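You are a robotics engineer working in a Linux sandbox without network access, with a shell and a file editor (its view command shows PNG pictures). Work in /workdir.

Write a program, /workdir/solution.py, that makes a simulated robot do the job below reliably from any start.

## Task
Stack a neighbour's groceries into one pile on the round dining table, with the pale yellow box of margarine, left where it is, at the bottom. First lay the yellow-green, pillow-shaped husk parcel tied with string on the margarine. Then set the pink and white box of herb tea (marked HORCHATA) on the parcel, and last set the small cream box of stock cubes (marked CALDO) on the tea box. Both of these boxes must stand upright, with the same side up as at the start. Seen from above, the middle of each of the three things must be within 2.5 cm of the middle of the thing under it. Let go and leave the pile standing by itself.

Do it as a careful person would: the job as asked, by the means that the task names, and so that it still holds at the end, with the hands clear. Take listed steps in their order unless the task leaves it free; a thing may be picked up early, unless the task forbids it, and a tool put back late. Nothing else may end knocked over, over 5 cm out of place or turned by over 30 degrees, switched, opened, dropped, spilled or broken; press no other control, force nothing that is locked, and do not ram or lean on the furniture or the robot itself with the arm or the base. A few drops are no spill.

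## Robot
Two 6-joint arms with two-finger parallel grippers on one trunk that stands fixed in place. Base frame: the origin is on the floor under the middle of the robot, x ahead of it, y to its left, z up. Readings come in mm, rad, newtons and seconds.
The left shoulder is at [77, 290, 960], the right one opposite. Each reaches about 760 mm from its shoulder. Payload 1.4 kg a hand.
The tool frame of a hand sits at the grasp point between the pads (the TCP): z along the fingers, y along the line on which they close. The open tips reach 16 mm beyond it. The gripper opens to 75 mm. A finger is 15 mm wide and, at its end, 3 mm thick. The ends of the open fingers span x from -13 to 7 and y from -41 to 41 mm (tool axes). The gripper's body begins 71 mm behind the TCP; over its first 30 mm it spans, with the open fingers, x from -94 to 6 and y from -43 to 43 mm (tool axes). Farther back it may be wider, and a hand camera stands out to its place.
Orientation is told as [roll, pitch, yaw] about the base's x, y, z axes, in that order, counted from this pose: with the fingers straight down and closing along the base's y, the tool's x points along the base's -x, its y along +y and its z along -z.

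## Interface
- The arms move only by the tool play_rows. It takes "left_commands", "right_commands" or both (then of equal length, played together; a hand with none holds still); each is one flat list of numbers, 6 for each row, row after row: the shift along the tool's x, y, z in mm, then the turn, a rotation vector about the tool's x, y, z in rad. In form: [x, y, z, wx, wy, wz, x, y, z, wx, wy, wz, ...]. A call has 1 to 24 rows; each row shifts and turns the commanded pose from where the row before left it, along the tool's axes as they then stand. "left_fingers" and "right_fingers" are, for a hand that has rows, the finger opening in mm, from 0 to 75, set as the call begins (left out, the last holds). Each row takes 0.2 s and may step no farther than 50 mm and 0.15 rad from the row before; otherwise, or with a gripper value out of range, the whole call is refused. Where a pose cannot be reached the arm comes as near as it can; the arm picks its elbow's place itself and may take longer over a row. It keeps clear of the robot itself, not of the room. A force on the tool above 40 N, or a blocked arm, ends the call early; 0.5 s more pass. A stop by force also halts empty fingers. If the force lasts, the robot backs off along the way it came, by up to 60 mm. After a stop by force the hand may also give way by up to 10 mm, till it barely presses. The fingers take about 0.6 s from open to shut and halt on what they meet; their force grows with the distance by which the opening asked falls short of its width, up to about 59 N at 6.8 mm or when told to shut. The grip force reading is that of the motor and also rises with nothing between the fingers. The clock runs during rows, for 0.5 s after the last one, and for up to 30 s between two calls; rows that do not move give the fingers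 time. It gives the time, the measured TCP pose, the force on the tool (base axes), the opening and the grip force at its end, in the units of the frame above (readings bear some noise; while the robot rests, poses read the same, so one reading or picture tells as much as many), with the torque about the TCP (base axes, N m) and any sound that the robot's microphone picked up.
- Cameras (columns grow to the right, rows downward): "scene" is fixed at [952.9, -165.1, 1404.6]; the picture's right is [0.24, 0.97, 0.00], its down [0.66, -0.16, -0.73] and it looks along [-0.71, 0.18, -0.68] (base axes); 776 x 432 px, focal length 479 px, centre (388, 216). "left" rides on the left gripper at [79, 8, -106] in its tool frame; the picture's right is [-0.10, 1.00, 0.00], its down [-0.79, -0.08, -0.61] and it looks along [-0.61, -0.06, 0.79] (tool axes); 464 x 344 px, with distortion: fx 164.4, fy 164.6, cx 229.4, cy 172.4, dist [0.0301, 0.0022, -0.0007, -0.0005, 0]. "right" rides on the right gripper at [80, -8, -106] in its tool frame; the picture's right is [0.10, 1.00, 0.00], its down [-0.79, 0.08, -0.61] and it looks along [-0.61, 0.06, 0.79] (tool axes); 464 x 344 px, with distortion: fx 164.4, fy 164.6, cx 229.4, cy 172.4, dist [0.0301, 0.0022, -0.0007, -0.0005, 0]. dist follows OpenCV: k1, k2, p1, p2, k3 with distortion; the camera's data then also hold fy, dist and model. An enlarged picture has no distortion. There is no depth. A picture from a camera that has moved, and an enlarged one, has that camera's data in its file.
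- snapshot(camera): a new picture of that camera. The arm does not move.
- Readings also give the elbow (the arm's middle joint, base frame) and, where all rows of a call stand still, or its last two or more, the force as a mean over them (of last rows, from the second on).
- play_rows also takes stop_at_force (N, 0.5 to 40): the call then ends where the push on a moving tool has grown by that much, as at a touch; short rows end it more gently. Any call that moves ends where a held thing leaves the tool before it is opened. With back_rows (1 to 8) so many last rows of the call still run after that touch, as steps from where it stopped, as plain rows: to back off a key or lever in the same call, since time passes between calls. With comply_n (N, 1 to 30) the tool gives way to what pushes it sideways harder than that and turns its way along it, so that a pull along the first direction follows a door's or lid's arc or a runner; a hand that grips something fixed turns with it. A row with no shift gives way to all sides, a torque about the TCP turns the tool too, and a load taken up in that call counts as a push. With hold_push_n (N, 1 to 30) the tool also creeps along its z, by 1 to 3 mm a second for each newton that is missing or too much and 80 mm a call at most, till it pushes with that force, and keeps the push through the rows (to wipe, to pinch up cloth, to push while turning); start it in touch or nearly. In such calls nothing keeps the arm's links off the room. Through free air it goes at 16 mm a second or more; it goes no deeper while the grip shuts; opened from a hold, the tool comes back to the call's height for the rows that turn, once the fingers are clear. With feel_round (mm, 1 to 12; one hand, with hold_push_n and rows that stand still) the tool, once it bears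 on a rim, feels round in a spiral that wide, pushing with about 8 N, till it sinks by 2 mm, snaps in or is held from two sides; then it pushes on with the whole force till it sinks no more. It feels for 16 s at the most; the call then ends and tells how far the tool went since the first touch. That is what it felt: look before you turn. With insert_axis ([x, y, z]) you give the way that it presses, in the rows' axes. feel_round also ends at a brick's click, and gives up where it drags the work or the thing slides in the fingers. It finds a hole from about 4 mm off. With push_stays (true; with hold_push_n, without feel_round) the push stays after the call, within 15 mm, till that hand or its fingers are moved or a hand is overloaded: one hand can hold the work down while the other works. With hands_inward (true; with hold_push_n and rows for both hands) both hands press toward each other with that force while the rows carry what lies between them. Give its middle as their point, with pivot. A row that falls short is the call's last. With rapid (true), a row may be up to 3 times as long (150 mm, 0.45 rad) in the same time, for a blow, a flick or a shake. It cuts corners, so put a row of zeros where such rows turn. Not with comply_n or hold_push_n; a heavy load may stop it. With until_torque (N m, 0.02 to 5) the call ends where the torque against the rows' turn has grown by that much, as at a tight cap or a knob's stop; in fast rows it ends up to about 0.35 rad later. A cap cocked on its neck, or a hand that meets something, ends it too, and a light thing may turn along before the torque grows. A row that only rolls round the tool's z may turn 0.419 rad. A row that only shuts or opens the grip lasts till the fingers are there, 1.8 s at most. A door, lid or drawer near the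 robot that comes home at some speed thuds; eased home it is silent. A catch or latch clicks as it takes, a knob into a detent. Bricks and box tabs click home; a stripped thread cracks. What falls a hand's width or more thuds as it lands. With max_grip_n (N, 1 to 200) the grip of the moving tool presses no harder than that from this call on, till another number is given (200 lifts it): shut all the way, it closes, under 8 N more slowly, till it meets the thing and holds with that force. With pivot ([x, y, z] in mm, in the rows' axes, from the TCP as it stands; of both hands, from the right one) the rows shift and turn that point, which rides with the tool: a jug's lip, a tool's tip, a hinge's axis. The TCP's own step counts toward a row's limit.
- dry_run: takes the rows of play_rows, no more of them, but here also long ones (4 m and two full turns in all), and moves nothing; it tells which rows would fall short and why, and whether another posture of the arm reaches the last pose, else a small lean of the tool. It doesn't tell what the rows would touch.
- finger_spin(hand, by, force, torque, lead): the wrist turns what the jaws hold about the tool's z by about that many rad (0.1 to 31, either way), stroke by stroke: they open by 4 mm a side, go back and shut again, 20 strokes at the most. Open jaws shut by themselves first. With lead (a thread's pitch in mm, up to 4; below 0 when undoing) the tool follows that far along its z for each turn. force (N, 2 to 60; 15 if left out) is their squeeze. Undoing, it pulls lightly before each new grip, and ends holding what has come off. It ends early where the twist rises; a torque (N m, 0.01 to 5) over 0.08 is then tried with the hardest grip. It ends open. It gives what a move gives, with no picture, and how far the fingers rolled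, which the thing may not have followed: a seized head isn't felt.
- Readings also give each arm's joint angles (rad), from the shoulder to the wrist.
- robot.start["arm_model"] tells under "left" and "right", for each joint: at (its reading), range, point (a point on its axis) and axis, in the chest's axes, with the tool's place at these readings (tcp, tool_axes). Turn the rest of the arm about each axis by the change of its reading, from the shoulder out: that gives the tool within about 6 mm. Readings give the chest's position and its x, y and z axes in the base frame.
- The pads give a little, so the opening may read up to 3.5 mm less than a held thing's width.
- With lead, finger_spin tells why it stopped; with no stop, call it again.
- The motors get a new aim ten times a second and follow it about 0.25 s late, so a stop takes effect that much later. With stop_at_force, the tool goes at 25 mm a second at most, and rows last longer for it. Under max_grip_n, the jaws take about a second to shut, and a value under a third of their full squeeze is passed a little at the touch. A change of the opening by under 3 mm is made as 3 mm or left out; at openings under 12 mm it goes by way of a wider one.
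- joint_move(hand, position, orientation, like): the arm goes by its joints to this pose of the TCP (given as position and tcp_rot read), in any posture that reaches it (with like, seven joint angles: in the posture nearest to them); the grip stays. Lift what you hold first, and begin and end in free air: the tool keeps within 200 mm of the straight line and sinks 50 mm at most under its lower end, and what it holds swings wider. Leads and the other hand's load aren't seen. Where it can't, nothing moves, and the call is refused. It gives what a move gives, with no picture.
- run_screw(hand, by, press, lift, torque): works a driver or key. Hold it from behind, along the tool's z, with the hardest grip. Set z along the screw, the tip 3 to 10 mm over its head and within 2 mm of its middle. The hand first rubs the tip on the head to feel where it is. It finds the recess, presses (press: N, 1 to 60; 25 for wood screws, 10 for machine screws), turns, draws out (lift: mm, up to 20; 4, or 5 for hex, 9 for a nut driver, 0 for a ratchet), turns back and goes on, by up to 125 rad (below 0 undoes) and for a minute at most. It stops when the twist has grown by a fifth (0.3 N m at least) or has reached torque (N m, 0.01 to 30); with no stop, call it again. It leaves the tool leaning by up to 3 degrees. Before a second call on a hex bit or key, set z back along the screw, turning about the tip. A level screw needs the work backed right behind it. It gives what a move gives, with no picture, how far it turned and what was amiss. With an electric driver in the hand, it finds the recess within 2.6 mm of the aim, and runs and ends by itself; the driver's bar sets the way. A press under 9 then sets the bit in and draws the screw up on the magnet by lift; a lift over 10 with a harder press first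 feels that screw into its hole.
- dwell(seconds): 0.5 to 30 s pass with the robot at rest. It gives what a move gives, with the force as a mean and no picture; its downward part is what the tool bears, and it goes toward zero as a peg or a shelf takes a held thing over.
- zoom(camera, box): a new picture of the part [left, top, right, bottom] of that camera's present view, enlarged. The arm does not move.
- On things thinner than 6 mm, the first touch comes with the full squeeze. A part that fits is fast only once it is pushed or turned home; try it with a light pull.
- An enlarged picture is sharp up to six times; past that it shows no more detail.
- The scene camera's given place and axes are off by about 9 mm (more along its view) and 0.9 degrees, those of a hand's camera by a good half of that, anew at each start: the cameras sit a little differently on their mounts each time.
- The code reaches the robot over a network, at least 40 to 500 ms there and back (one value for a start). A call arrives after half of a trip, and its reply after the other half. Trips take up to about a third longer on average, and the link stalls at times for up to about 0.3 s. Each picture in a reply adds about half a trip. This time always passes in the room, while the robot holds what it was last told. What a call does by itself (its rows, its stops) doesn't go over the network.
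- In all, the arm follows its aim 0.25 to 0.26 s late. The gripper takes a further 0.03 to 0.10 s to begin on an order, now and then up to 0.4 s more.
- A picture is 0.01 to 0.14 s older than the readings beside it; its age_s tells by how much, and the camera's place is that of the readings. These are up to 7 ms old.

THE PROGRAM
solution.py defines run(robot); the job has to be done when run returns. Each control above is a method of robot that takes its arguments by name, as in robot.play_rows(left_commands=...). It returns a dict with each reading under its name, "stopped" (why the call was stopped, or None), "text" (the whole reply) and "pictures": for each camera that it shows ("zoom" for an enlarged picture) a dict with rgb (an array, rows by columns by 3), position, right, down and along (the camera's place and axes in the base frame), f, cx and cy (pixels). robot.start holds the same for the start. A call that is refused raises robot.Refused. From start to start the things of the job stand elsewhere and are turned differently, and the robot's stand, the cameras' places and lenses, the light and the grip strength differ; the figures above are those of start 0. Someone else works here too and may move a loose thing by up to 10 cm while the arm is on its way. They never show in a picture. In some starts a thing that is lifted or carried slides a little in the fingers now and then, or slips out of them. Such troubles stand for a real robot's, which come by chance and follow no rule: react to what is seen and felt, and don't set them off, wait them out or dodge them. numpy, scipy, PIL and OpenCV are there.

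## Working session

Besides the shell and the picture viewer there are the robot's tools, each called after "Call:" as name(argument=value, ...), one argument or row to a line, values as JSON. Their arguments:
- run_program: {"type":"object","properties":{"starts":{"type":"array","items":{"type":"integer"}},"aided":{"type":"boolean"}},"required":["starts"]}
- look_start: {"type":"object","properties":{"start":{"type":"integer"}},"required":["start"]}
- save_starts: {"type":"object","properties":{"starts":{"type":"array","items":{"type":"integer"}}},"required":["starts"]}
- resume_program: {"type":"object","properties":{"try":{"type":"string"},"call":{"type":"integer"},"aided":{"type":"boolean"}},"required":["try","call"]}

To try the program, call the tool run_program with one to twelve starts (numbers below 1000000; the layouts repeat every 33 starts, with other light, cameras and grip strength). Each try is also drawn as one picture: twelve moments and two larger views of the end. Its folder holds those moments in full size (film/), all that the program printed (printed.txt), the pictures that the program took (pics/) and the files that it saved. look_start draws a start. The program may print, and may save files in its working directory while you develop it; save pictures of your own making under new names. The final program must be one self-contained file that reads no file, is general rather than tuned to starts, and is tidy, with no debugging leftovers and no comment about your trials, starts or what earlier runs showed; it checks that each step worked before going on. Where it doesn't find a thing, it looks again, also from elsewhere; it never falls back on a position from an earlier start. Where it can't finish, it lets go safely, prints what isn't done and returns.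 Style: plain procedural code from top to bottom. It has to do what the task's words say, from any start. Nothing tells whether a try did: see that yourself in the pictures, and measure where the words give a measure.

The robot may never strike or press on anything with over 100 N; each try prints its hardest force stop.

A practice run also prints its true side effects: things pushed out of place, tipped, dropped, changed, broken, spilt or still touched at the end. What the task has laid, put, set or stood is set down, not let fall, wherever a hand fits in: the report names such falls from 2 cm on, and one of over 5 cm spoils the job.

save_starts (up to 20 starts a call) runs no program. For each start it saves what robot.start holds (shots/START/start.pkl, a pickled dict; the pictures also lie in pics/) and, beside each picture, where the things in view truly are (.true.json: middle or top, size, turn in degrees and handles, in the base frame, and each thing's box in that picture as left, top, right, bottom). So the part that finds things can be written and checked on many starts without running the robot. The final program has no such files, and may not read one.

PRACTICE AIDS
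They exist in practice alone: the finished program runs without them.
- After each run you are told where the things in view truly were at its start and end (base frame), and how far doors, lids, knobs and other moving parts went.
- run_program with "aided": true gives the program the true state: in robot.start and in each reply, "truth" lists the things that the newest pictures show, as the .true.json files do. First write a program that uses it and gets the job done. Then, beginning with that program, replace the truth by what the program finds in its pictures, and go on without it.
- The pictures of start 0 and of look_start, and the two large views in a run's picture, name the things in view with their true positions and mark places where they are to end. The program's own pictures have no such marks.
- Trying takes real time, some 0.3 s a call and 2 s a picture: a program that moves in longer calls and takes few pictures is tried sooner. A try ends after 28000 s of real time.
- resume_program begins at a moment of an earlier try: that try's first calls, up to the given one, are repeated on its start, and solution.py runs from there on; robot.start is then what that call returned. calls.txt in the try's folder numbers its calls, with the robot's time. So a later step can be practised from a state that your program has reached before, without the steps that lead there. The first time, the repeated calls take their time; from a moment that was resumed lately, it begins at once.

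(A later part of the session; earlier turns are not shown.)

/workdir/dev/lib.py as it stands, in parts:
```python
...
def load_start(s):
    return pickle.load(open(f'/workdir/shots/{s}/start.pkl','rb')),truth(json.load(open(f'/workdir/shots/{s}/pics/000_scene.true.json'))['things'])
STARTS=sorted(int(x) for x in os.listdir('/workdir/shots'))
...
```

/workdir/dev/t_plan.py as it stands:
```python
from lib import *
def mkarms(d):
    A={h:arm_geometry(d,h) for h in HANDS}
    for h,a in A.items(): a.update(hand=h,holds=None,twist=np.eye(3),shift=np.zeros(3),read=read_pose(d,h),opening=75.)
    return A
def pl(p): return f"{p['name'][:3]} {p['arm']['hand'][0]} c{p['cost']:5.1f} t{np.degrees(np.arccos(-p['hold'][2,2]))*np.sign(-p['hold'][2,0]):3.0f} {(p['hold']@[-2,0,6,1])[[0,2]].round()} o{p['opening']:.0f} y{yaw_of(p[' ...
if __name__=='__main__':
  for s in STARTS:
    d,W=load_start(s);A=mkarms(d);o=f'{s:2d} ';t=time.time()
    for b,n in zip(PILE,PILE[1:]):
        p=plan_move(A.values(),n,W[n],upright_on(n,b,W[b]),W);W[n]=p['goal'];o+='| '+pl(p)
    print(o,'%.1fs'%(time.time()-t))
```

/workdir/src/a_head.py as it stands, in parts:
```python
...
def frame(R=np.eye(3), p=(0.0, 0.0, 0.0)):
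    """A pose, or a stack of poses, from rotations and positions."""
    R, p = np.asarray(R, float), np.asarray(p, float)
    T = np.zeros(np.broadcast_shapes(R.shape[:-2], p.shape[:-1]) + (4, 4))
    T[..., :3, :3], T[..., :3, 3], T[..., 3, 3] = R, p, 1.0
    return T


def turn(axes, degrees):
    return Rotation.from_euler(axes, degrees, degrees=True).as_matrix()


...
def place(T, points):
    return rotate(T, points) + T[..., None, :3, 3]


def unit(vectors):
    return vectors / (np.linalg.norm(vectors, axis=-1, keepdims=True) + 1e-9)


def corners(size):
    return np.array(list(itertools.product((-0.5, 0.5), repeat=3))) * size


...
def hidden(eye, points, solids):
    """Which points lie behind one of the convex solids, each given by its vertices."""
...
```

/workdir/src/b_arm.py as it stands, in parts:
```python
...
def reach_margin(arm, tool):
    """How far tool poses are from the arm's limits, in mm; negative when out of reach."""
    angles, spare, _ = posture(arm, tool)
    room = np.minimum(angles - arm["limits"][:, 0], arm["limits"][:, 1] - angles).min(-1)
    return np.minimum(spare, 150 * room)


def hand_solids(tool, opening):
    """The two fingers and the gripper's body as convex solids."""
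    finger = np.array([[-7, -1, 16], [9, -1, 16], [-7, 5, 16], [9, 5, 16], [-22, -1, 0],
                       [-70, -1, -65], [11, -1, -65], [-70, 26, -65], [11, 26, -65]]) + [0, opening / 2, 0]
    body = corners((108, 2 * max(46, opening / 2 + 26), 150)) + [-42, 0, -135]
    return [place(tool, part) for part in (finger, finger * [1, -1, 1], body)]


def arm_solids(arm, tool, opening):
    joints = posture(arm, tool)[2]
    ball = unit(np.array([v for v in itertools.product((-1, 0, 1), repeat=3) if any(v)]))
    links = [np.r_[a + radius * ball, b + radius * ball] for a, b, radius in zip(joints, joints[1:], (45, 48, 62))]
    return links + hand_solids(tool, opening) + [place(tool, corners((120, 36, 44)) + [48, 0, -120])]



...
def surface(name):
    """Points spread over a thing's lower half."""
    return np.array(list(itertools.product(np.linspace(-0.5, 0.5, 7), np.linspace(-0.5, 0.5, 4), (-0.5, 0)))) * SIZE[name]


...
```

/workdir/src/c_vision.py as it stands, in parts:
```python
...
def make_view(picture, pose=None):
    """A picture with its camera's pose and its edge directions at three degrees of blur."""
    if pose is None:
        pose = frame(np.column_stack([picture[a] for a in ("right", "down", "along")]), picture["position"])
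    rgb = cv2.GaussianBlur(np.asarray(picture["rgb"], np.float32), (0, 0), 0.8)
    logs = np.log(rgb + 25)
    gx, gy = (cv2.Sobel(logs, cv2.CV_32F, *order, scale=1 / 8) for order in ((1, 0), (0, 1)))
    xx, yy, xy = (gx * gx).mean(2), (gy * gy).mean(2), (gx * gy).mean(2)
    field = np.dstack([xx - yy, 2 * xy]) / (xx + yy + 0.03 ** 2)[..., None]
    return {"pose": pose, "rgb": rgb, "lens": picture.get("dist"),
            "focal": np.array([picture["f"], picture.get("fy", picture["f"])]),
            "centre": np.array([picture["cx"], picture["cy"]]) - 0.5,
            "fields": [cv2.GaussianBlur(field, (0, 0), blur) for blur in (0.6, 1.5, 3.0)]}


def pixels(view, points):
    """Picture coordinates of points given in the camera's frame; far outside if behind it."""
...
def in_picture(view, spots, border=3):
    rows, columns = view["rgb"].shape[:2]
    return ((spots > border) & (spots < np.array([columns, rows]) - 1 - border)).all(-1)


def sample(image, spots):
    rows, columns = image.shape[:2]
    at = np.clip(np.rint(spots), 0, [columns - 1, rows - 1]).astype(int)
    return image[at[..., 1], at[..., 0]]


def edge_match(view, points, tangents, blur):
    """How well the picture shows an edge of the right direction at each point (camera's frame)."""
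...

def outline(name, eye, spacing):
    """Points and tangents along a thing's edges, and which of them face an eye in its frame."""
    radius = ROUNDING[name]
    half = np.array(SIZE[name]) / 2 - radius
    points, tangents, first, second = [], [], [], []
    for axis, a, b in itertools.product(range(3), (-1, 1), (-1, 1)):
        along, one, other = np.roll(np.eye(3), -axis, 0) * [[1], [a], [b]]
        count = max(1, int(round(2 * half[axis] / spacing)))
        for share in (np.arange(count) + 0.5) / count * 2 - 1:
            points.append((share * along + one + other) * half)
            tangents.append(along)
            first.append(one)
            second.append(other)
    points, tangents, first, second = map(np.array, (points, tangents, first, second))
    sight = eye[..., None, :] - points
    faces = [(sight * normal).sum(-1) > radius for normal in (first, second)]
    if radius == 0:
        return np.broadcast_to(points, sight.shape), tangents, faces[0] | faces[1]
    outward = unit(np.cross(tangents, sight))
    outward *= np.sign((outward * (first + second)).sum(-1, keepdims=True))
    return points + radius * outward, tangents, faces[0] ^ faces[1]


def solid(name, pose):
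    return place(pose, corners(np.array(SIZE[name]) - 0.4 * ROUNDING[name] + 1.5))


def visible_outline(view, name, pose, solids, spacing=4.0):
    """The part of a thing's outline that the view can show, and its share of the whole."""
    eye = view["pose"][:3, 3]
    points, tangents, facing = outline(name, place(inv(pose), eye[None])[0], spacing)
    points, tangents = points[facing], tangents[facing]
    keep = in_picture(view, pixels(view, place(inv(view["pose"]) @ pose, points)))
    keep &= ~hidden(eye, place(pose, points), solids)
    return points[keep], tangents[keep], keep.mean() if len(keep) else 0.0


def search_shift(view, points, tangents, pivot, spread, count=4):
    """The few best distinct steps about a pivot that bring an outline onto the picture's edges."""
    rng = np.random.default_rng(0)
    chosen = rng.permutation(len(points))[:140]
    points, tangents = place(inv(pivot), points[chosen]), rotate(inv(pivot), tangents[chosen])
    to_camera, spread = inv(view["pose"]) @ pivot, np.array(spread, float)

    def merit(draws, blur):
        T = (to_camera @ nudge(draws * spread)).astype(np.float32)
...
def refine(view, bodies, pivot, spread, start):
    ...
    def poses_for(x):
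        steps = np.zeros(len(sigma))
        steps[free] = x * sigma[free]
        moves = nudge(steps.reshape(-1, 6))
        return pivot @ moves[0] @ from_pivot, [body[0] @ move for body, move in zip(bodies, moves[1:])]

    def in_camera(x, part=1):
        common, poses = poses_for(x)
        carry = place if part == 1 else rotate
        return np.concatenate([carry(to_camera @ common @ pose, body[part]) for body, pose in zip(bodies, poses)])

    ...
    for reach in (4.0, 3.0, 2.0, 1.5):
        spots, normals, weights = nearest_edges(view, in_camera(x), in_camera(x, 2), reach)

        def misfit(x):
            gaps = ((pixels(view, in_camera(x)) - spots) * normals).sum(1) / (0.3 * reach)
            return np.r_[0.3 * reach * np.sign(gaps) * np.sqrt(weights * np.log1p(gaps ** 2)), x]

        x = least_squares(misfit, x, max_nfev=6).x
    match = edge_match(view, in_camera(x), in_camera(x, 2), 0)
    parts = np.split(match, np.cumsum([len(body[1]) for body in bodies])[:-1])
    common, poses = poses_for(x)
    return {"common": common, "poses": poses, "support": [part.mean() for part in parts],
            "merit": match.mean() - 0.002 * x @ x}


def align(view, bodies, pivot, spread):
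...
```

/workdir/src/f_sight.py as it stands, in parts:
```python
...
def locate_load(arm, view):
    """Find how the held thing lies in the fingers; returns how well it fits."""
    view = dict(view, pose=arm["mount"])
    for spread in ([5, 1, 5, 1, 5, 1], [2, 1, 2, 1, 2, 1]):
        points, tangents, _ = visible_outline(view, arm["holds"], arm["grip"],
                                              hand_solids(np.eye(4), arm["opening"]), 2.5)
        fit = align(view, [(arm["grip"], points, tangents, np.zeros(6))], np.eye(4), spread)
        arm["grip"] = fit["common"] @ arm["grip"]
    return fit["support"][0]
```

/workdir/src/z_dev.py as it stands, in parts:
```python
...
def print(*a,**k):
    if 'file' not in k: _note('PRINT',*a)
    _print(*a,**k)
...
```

View /workdir/dev/v.png

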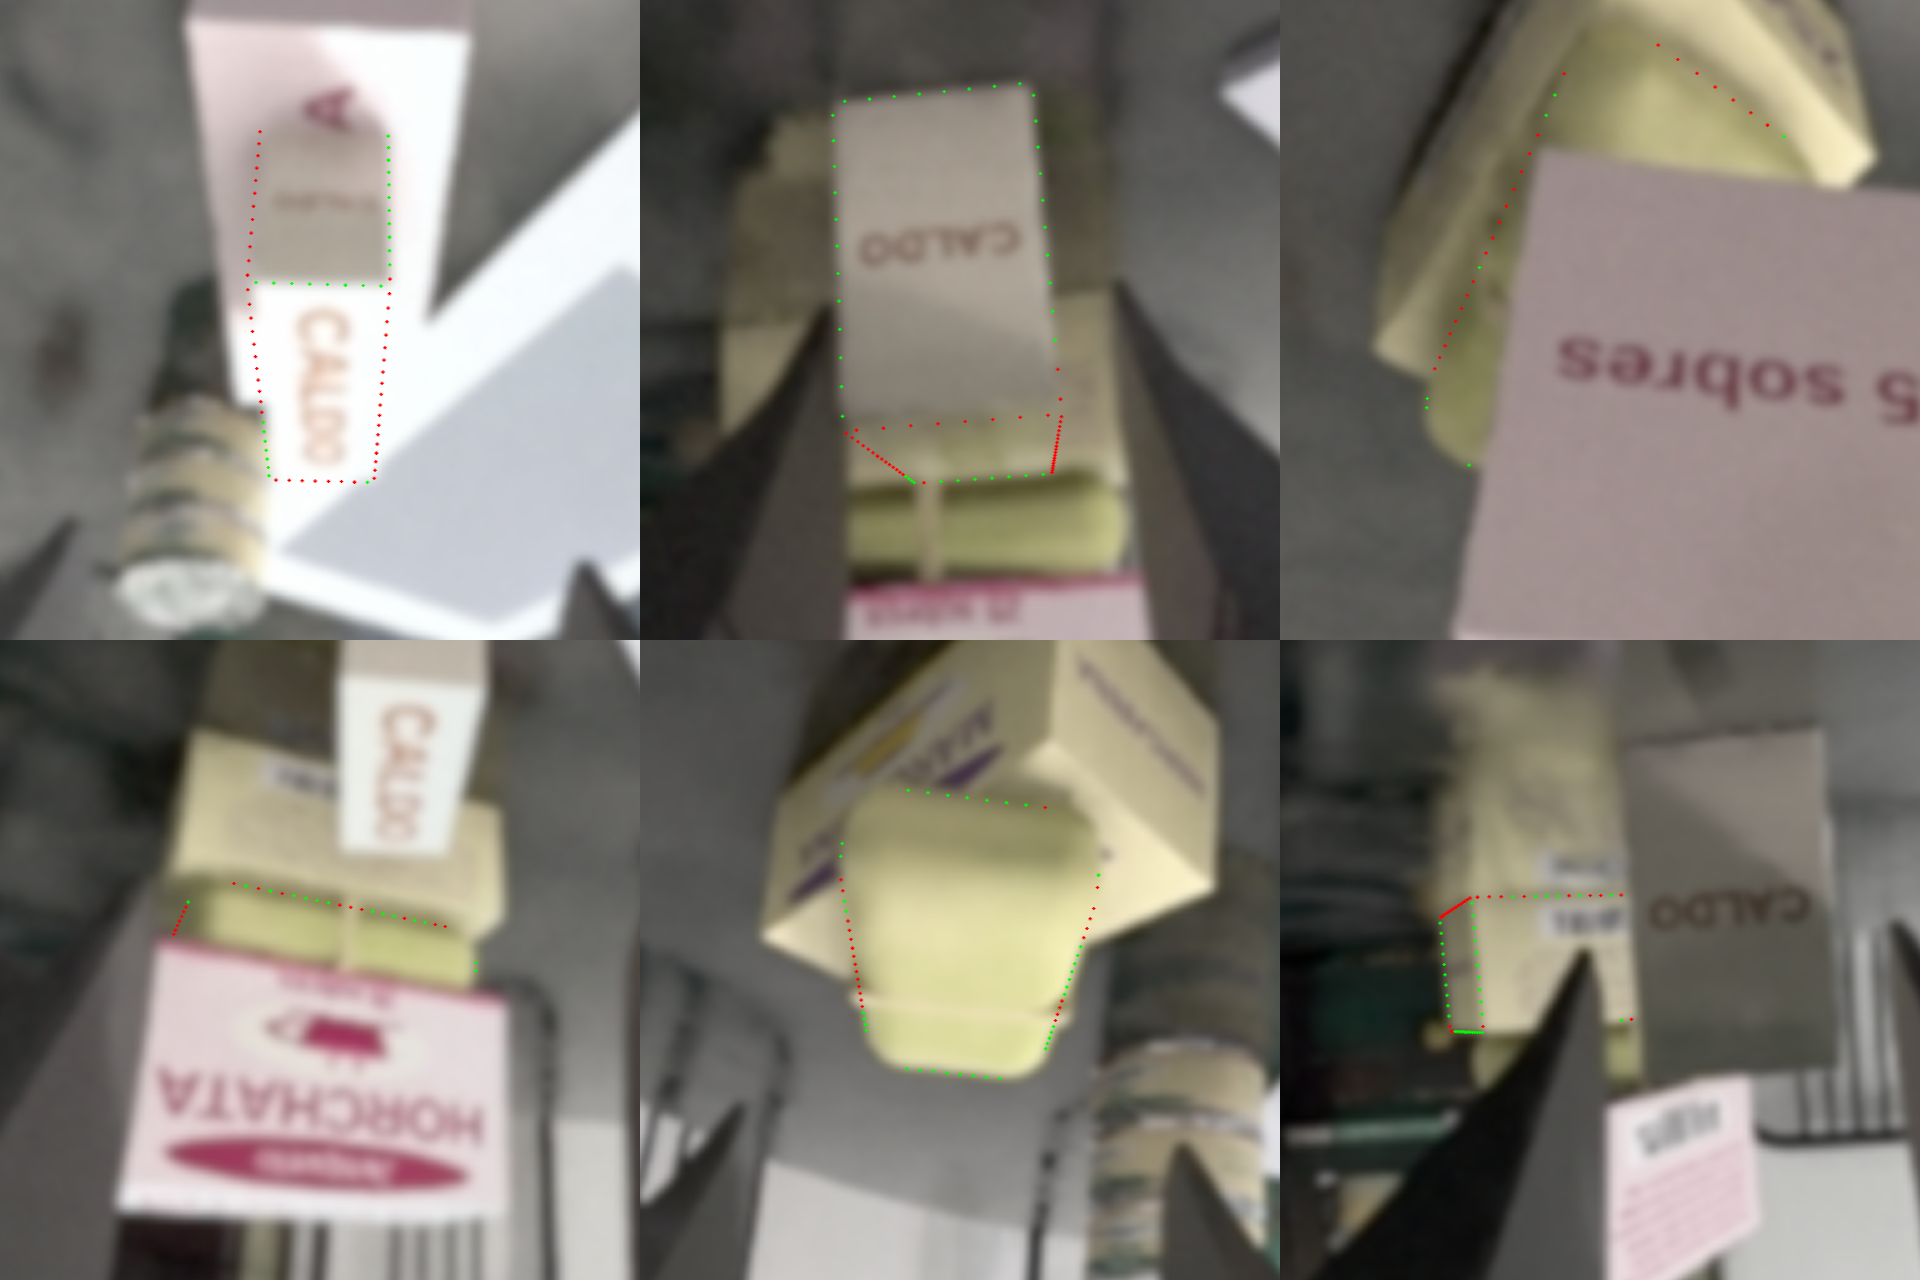

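```bash
cd /workdir; python - <<'EOF'
p='/workdir/src/c_vision.py';s=open(p).read()
s=s.replace("(xx + yy + 0.03 ** 2)","(xx + yy + 0.018 ** 2)")
a=s.index("def outline(");b=s.index("def search_shift")
s=s[:a]+'''def outline(name, eye, spacing):
    """Points and tangents along a thing's edges, and which of them face an eye in its frame."""
    radius = ROUNDING[name]
    half = np.array(SIZE[name]) / 2 - radius
    points, tangents, first, second = [], [], [], []
    for axis, a, b in itertools.product(range(3), (-1, 1), (-1, 1)):
        along, one, other = np.roll(np.eye(3), -axis, 0) * [[1], [a], [b]]
        count = max(1, int(round(2 * half[axis] / spacing)))
        for share in (np.arange(count) + 0.5) / count * 2 - 1:
            points.append((share * along + one + other) * half)
            tangents.append(along)
            first.append(one)
            second.append(other)
    points, tangents, first, second = map(np.array, (points, tangents, first, second))
    sight = eye[..., None, :] - points
    faces = [(sight * normal).sum(-1) > radius for normal in (first, second)]
    if radius == 0:
        return np.broadcast_to(points, sight.shape), tangents, faces[0] | faces[1]
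    outward = unit(np.cross(tangents, sight))
    outward *= np.sign((outward * (first + second)).sum(-1, keepdims=True))
    return points + radius * outward, tangents, faces[0] ^ faces[1]


def corner_arcs(name, eye):
    """Points and tangents, a millimetre apart, where an eye sees the rim of a thing's rounded corners."""
    radius = ROUNDING[name]
    centres = corners(np.array(SIZE[name]) - 2 * radius)[:, None]
    sight, angles = unit(eye - centres), np.arange(0, 2 * np.pi, 1 / radius)[:, None]
    across = unit(np.cross(sight, UP))
    outward = np.cos(angles) * across + np.sin(angles) * np.cross(sight, across)
    on_corner = (outward * centres > 0).all(-1)
    return (centres + radius * outward)[on_corner], np.cross(sight, outward)[on_corner]


def solid(name, pose):
    return place(pose, corners(np.array(SIZE[name]) - 0.4 * ROUNDING[name] + 1.5))


def visible_outline(view, name, pose, solids):
    """The part of a thing's outline that a view can show, evenly spread in it, and its share of the whole."""
    eye, seen = view["pose"][:3, 3], inv(view["pose"]) @ pose
    points, tangents, facing = outline(name, inv(seen)[:3, 3], 1.0)
    points, tangents = points[facing], tangents[facing]
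    if ROUNDING[name]:
        points, tangents = map(np.concatenate, zip((points, tangents), corner_arcs(name, inv(seen)[:3, 3])))
    spots = pixels(view, place(seen, points))
    lengths = np.linalg.norm(pixels(view, place(seen, points + tangents)) - spots, axis=1)
    shown = in_picture(view, spots) & ~hidden(eye, place(pose, points), solids)
    keep = shown & (np.diff(np.cumsum(lengths) // 3, prepend=0) > 0)
    return points[keep], tangents[keep], shown.mean() if keep.sum() >= 12 else 0.0


'''+s[b:]
s=s.replace('''            "fields": [''','''            "glare": cv2.erode(rgb.min(2), np.ones((3, 3))) > 240,
            "fields": [''')
s=s.replace('''    match = edge_match(view, in_camera(x), in_camera(x, 2), 0)
    parts = np.split(match, np.cumsum([len(body[1]) for body in bodies])[:-1])
    common, poses = poses_for(x)
    return {"common": common, "poses": poses, "support": [part.mean() for part in parts],
            "merit": match.mean() - 0.002 * x @ x}
''','''    match = edge_match(view, in_camera(x), in_camera(x, 2), 0)
    match[sample(view["glare"], pixels(view, in_camera(x)))] = 0.45
    parts = np.split(match, np.cumsum([len(body[1]) for body in bodies])[:-1])
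    common, poses = poses_for(x)
    return {"common": common, "poses": poses, "support": [part.mean() for part in parts],
            "merit": match.mean() - 0.002 * x @ x}
''')
s=s.replace("np.r_[0.3 * reach * np.sign(gaps)","np.r_[0.15 * reach * np.sign(gaps)")
open(p,'w').write(s)
p='/workdir/src/f_sight.py';s=open(p).read()
s=s.replace('''visible_outline(view, arm["holds"], arm["grip"],
                                              hand_solids(np.eye(4), arm["opening"]), 2.5)''','''visible_outline(view, arm["holds"], arm["grip"], hand_solids(np.eye(4), arm["opening"]))''')
open(p,'w').write(s)
EOF
cd dev; export OMP_NUM_THREADS=1; python t_find.py; python -c "
from lib import *
R=pickle.load(open('find.pkl','rb'))
for k in PILE:
    for w in (*PILE,'-'):
        A=[r for r in R if r[1]==k and r[3]==w and r[2]>.45]
        if A: print(k[:4],'on',w[:4],len(A),'sup',np.percentile([r[2]*100 for r in A],[0,50,100]),'y',np.percentile([r[4][0]*100 for r in A],[0,10,50,90,100]),'r',np.percentile([r[4][1]*100 for r in A],[0,10,50,90,100]),'b',np.percentile([r[4][2]*100 for r in A],[0,50,100]))
"
```

```text
 0 |mar 0.93 e 8, 0 y 22 r  4 (0.52-) |par 0.91 e 9, 0 y 37 r -1 (0.66c) |tea 0.88 e 5,-0 y  2 r 11 (0.53-) |cub 0.86 e 6,-0 y 13 r  5 (0.54-) 18s
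 1 |mar 0.92 e10,-0 y 21 r  3 (0.70t) |par 0.96 e 9, 0 y 35 r -1 (0.71m) |tea 0.85 e12,-0 y -1 r 12 (0.53m) |cub 0.81 e11,-0 y 10 r  5 (0.53t) 18s
 2 |mar 0.91 e16,-1 y 24 r  4 (0.64t) |par 0.92 e16, 0 y 37 r -1 (0.63-) |tea 0.87 e16,-1 y -2 r 10 (0.46m) |cub 0.74 e16,-1 y 15 r  6 (0.68-) 18s
 3 |mar 0.88 e16,-2 y 19 r  6 (0.62-) |par 0.70 e15,-1 y 22 r -1 (0.75-) |tea 0.74 e27,-1 y -2 r 14 (0.71m) |cub 0.69 e23,-1 y  8 r  8 (0.61m) 12s
 4 |mar 0.88 e14, 0 y 21 r  4 (0.62t) |par 0.91 e10, 0 y 38 r -0 (0.73m) |tea 0.83 e18, 1 y -1 r 11 (0.70m) |cub 0.67 e16, 1 y 10 r  5 (0.58t) 19s
 5 |mar 0.86 e10,-0 y 20 r  3 (0.64t) |par 0.89 e 9, 0 y 35 r -0 (0.66m) |tea 0.75 e13,-0 y -3 r 12 (0.51m) |cub 0.62 e11,-0 y 13 r  5 (0.57-) 12s
 6 |mar 0.91 e 9, 1 y 22 r  4 (0.63-) |par 0.89 e 7, 0 y 37 r -0 (0.75-) |tea 0.84 e16,-0 y -2 r 11 (0.58m) |cub 0.79 e12, 0 y 13 r  6 (0.54-) 17s
 8 |mar 0.87 e21,-1 y 23 r  6 (0.71t) |par 0.92 e21,-1 y 37 r -1 (0.67m) |tea 0.85 e19, 0 y -0 r 11 (0.54m) |cub 0.79 e20,-0 y 18 r  5 (0.56-) 18s
 9 |mar 0.79 e21,-1 y 22 r  5 (0.61t) |par 0.79 e20,-0 y 29 r -0 (0.76-) |tea 0.85 e19,-1 y -4 r 15 (0.54-) |cub 0.78 e20,-1 y 16 r  8 (0.48-) 12s
10 |mar 0.90 e12, 0 y 22 r  4 (0.54-) |par 0.84 e11,-0 y 37 r -0 (0.78-) |tea 0.87 e17,-0 y  0 r 12 (0.57m) |cub 0.83 e16, 0 y  9 r  5 (0.48-) 14s
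11 |mar 0.90 e18, 0 y 22 r  4 (0.53t) |par 0.87 e18, 1 y 37 r -1 (0.68-) |tea 0.86 e22, 1 y -1 r 10 (0.54m) |cub 0.58 e19, 0 y 15 r  5 (0.48t) 16s
12 |mar 0.76 e10, 1 y 19 r  5 (0.47p) |par 0.86 e 9, 0 y 40 r -1 (0.68m) |tea 0.91 e10, 0 y -3 r  9 (0.46-) |cub 0.86 e10, 1 y  8 r  4 (0.43-) 3s
13 |mar 0.86 e14,-0 y 24 r  4 (0.63t) |par 0.83 e13, 0 y 32 r -0 (0.75-) |tea 0.83 e14,-0 y -3 r 13 (0.57m) |cub 0.74 e15,-0 y 10 r  7 (0.48t) 9s
14 |mar 0.84 e23, 0 y 18 r  2 (0.65t) |par 0.90 e24, 1 y 36 r -2 (0.82m) |tea 0.76 e22, 0 y -4 r 13 (0.58-) |cub MISSED (0.56m) 17s
15 |mar 0.87 e 9, 1 y 17 r  6 (0.65t) |par 0.92 e 9,-0 y 36 r -0 (0.74t) |tea 0.80 e 9, 0 y -1 r 13 (0.61m) |cub 0.63 e10, 6 y 14 r  8 (0.51-) 14s
16 |mar 0.79 e27, 1 y 16 r  3 (0.67t) |par 0.79 e22, 0 y 35 r  0 (0.73t) |tea 0.56 e42, 1 y -0 r 11 (0.62m) |cub 0.72 e34, 0 y 10 r  7 (0.55m) 10s
17 |mar 0.87 e 7,-0 y 16 r  3 (0.51-) |par 0.86 e10,-0 y 37 r -0 (0.59-) |tea 0.84 e 8,-0 y -5 r  9 (0.41-) |cub 0.79 e 7,-0 y  8 r  5 (0.59-) 10s
18 |mar 0.83 e15, 0 y 14 r  2 (0.60t) |par MISSED (0.72c) |tea 0.79 e18,-0 y -2 r 10 (0.66m) |cub MISSED (0.56m) 15s
19 |mar 0.89 e 7,-2 y 20 r  3 (0.57t) |par 0.92 e 8,-1 y 36 r -1 (0.82m) |tea 0.77 e11,-1 y -3 r  9 (0.58m) |cub 0.80 e 8,-1 y 10 r  4 (0.51-) 20s
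20 |mar 0.90 e 4,-0 y 19 r  4 (0.54t) |par 0.93 e 3, 0 y 37 r -1 (0.79m) |tea 0.92 e 5,-1 y -4 r 10 (0.50m) |cub 0.86 e 4,-0 y  8 r  4 (0.46-) 6s
21 |mar 0.90 e 8,-0 y 22 r  3 (0.54t) |par 0.89 e 6,-0 y 38 r -1 (0.63-) |tea 0.77 e19,-1 y -0 r 12 (0.59m) |cub 0.78 e14,-2 y 11 r  5 (0.65-) 23s
22 |mar 0.84 e22, 1 y 21 r  6 (0.57t) |par 0.90 e22, 1 y 36 r  1 (0.64m) |tea 0.84 e27, 1 y -2 r 12 (0.55m) |cub 0.76 e24, 0 y 10 r  6 (0.48t) 9s
23 |mar 0.85 e25, 1 y 15 r  3 (0.65t) |par 0.84 e22, 0 y 34 r -0 (0.75m) |tea 0.62 e33, 1 y -2 r 11 (0.70m) |cub 0.71 e31, 1 y  9 r  7 (0.66m) 12s
24 |mar 0.87 e16, 1 y 17 r  5 (0.61t) |par 0.88 e12, 1 y 34 r  1 (0.74-) |tea 0.78 e23, 1 y -2 r 15 (0.57m) |cub 0.77 e22, 0 y  9 r  6 (0.59-) 9s
25 |mar 0.81 e11, 0 y 15 r  4 (0.65t) |par 0.90 e 5, 0 y 37 r -0 (0.75m) |tea 0.82 e23,-0 y -1 r  9 (0.68m) |cub 0.85 e17,-1 y 10 r  6 (0.55m) 14s
26 |mar 0.84 e13, 1 y 19 r  3 (0.57-) |par 0.88 e 7,-0 y 37 r  0 (0.69-) |tea 0.85 e24,-0 y -2 r  9 (0.59p) |cub 0.65 e21, 0 y 13 r  5 (0.52-) 15s
27 |mar 0.89 e14, 1 y 17 r  3 (0.62t) |par 0.84 e15, 0 y 38 r  0 (0.59-) |tea 0.83 e13, 0 y -3 r  8 (0.60m) |cub 0.86 e14, 0 y  6 r  4 (0.53m) 4s
28 |mar 0.85 e 5,-0 y 23 r  3 (0.64t) |par 0.90 e 4,-0 y 30 r -0 (0.78m) |tea 0.78 e 9,-0 y -2 r 13 (0.61m) |cub MISSED (0.49-) 14s
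29 |mar 0.90 e30,-1 y 19 r  5 (0.63-) |par 0.95 e28,-0 y 33 r -1 (0.73-) |tea 0.65 e30,-0 y -0 r 11 (0.49-) |cub 0.85 e27,-0 y 12 r  4 (0.50t) 17s
30 |mar 0.92 e 6,-1 y 19 r  3 (0.57t) |par 0.96 e 4,-0 y 38 r -1 (0.54m) |tea 0.78 e 9,-1 y  1 r 10 (0.68m) |cub 0.81 e 8,-1 y 13 r  5 (0.56m) 9s
31 |mar 0.84 e 9, 0 y 19 r  3 (0.68t) |par 0.89 e11, 1 y 39 r -0 (0.77-) |tea 0.85 e20, 1 y -0 r 12 (0.53m) |cub 0.83 e16, 1 y 10 r  5 (0.53-) 9s
32 |mar 0.91 e 7, 1 y 20 r  5 (0.67t) |par 0.92 e 8, 0 y 38 r  0 (0.73m) |tea 0.84 e 6,-1 y -2 r 11 (0.53m) |cub 0.80 e 6,-0 y 14 r  6 (0.71-) 14s
marg on marg 43 sup [45.1 85.2 92.6] y [ 3.8 14.3 18.9 22.4 24.2] r [-0.2  1.7  3.2  5.   6.2] b [ 86.7  97.8 100.6]
marg on parc 17 sup [46.8 50.8 57.5] y [15.1 20.6 27.7 33.2 34.5] r [-4.4 -2.9 -0.7 -0.3  0.2] b [69.3 82.3 99.9]
marg on tea 41 sup [45.6 60.  71.4] y [-4.8 -3.7 -2.   0.3  2.1] r [ 6.5  8.4 11.4 13.8 17.7] b [ 51.2  99.8 101.5]
marg on cube 1 sup [45.4 45.4 45.4] y [4.5 4.5 4.5 4.5 4.5] r [4.8 4.8 4.8 4.8 4.8] b [93.3 93.3 93.3]
marg on - 35 sup [45.  51.3 63.1] y [-5.4 -4.8 -0.7  0.4 16.4] r [-5.6 -4.1  2.   9.7 15.3] b [ 50.8  96.4 102.9]
parc on marg 35 sup [46.9 66.3 82.2] y [ 3.9  7.  14.2 18.8 27.8] r [-3.1 -0.1  2.1  3.6  4.1] b [ 87.7  97.7 100.5]
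parc on parc 32 sup [54.  89.2 96.4] y [12.8 29.9 36.6 38.4 39.7] r [-2.1 -1.1 -0.3  0.3  0.7] b [69.8 83.8 93. ]
parc on tea 9 sup [52.1 59.1 74.3] y [-3.5 -2.9 -2.1 -1.   0. ] r [ 3.6  4.1  6.4  8.2 10.9] b [ 91.5 100.  101. ]
parc on cube 8 sup [47.7 57.4 71.7] y [-2.  -1.8  6.7 12.5 14.1] r [0.6 1.8 3.4 4.6 4.7] b [88.2 96.8 99.4]
parc on - 90 sup [45.1 56.9 78.2] y [-7.5 -4.5 -1.7  1.7 16.9] r [-66.3  -4.2   0.3   7.5  11.6] b [ 45.1  98.  103.6]
tea on marg 32 sup [46.3 56.8 71. ] y [ 9.3 13.5 18.7 22.  24.7] r [-0.1  0.9  2.4  4.5  5.3] b [ 86.9  97.5 100.3]
tea on parc 2 sup [50.  54.6 59.3] y [21.2 21.4 22.  22.6 22.7] r [-1.4 -1.2 -0.1  0.9  1.1] b [75.7 78.  80.4]
tea on tea 46 sup [48.  77.7 92.4] y [-4.6 -3.4 -1.6  0.1  2.5] r [ 6.1  8.1 10.4 12.9 15.3] b [ 92.8  99.9 102.9]
tea on - 35 sup [45.  47.9 58.2] y [-4.6 -0.9  0.3  1.1 15.3] r [-16.2  -0.    3.    5.4   9.1] b [ 49.8  72.5 100.3]
cube on marg 15 sup [45.1 54.8 65.8] y [ 1.1  5.1 14.8 18.8 19.7] r [-0.5 -0.   2.4  4.9  6.1] b [ 53.9  97.8 100.6]
cube on tea 27 sup [45.1 48.8 63. ] y [-3.6 -2.9 -1.9 -0.1  1. ] r [ 6.   7.1  9.7 11.5 12.8] b [ 66.4  99.7 101.3]
cube on cube 30 sup [49.1 78.3 86.1] y [ 6.3  8.1 10.1 14.8 18.4] r [3.9 4.3 5.3 7.5 7.8] b [ 54.2  99.2 100.9]
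cube on - 70 sup [45.1 49.1 70.5] y [-4.  -2.2  0.   2.2 24.2] r [-17.8   0.7   3.3   5.3  12.2] b [ 50.3  74.8 102.1]
```

```bash
cd /workdir/dev; export OMP_NUM_THREADS=1; cat > t4.py <<'EOF'
from lib import *
from t_plan import mkarms
C=[(25,220,50,0),(45,220,50,0),(45,220,0,0),(45,260,0,0),(25,260,0,20),(45,240,0,15),(60,220,0,0),(10,220,0,0)]
print(C)
for s in STARTS:
    d,W=load_start(s);A=mkarms(d);eye=np.array(d['pictures']['scene']['position']);o=f'{s:2d} ';tot=0
    for h,sg in(('right',-1),('left',1)):
        for az,r,z,t in C:
            R=turn('z',az*sg);T=frame(R@turn('y',-t)@FINGERS_DOWN,A[h]['base']+R@[r,0,z]);S=arm_solids(A[h],T,75)
            if s==0 and h=='right': print(reach_margin(A[h],T).round(),end=' ')
            x=[hidden(eye,place(W[k],surface(k)*[1,1,-1]),S).mean() for k in PILE];tot+=sum(x)
            o+=''.join('.' if a==0 else str(int(a*9.9)) for a in x)+' '
        o+='| '
    if tot: print(o)
EOF
python t4.py
```

```text
[(25, 220, 50, 0), (45, 220, 50, 0), (45, 220, 0, 0), (45, 260, 0, 0), (25, 260, 0, 20), (45, 240, 0, 15), (60, 220, 0, 0), (10, 220, 0, 0)]
15.0 15.0 45.0 44.0 94.0 79.0 45.0 45.0  3 .3.. .... .... .... .... .... .... .6.. | .... .... .... .... .... .... .... .... | 
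12 .... .... .... .... .... .... .... .... | 4.9. ..0. ..0. ..0. 2.9. .... .... 519. | 
13 .... .... .... .... .... .... .... ..4. | .... .... .... .... .... .... .... .... | 
14 7... .... .... .... 0... .... .... 7..4 | .... .... .... .... .... .... .... .... | 
15 07.. .... .... .... .... .... .... 77.. | .... .... .... .... .... .... .... .... | 
18 .9.. .... .... .... .3.. .... .... 29.. | .... .... .... .... .... .... .... .... | 
20 .... .... .... .... .... .... .... .... | 9969 9999 9.99 8.99 9579 1.99 ..9. 9939 | 
23 .... .... .... .... .... .... .... 07.. | .... .... .... .... .... .... .... .... | 
28 .... .... .... .... .... .... .... .4.. | .... .... .... .... .... .... .... .... | 
```

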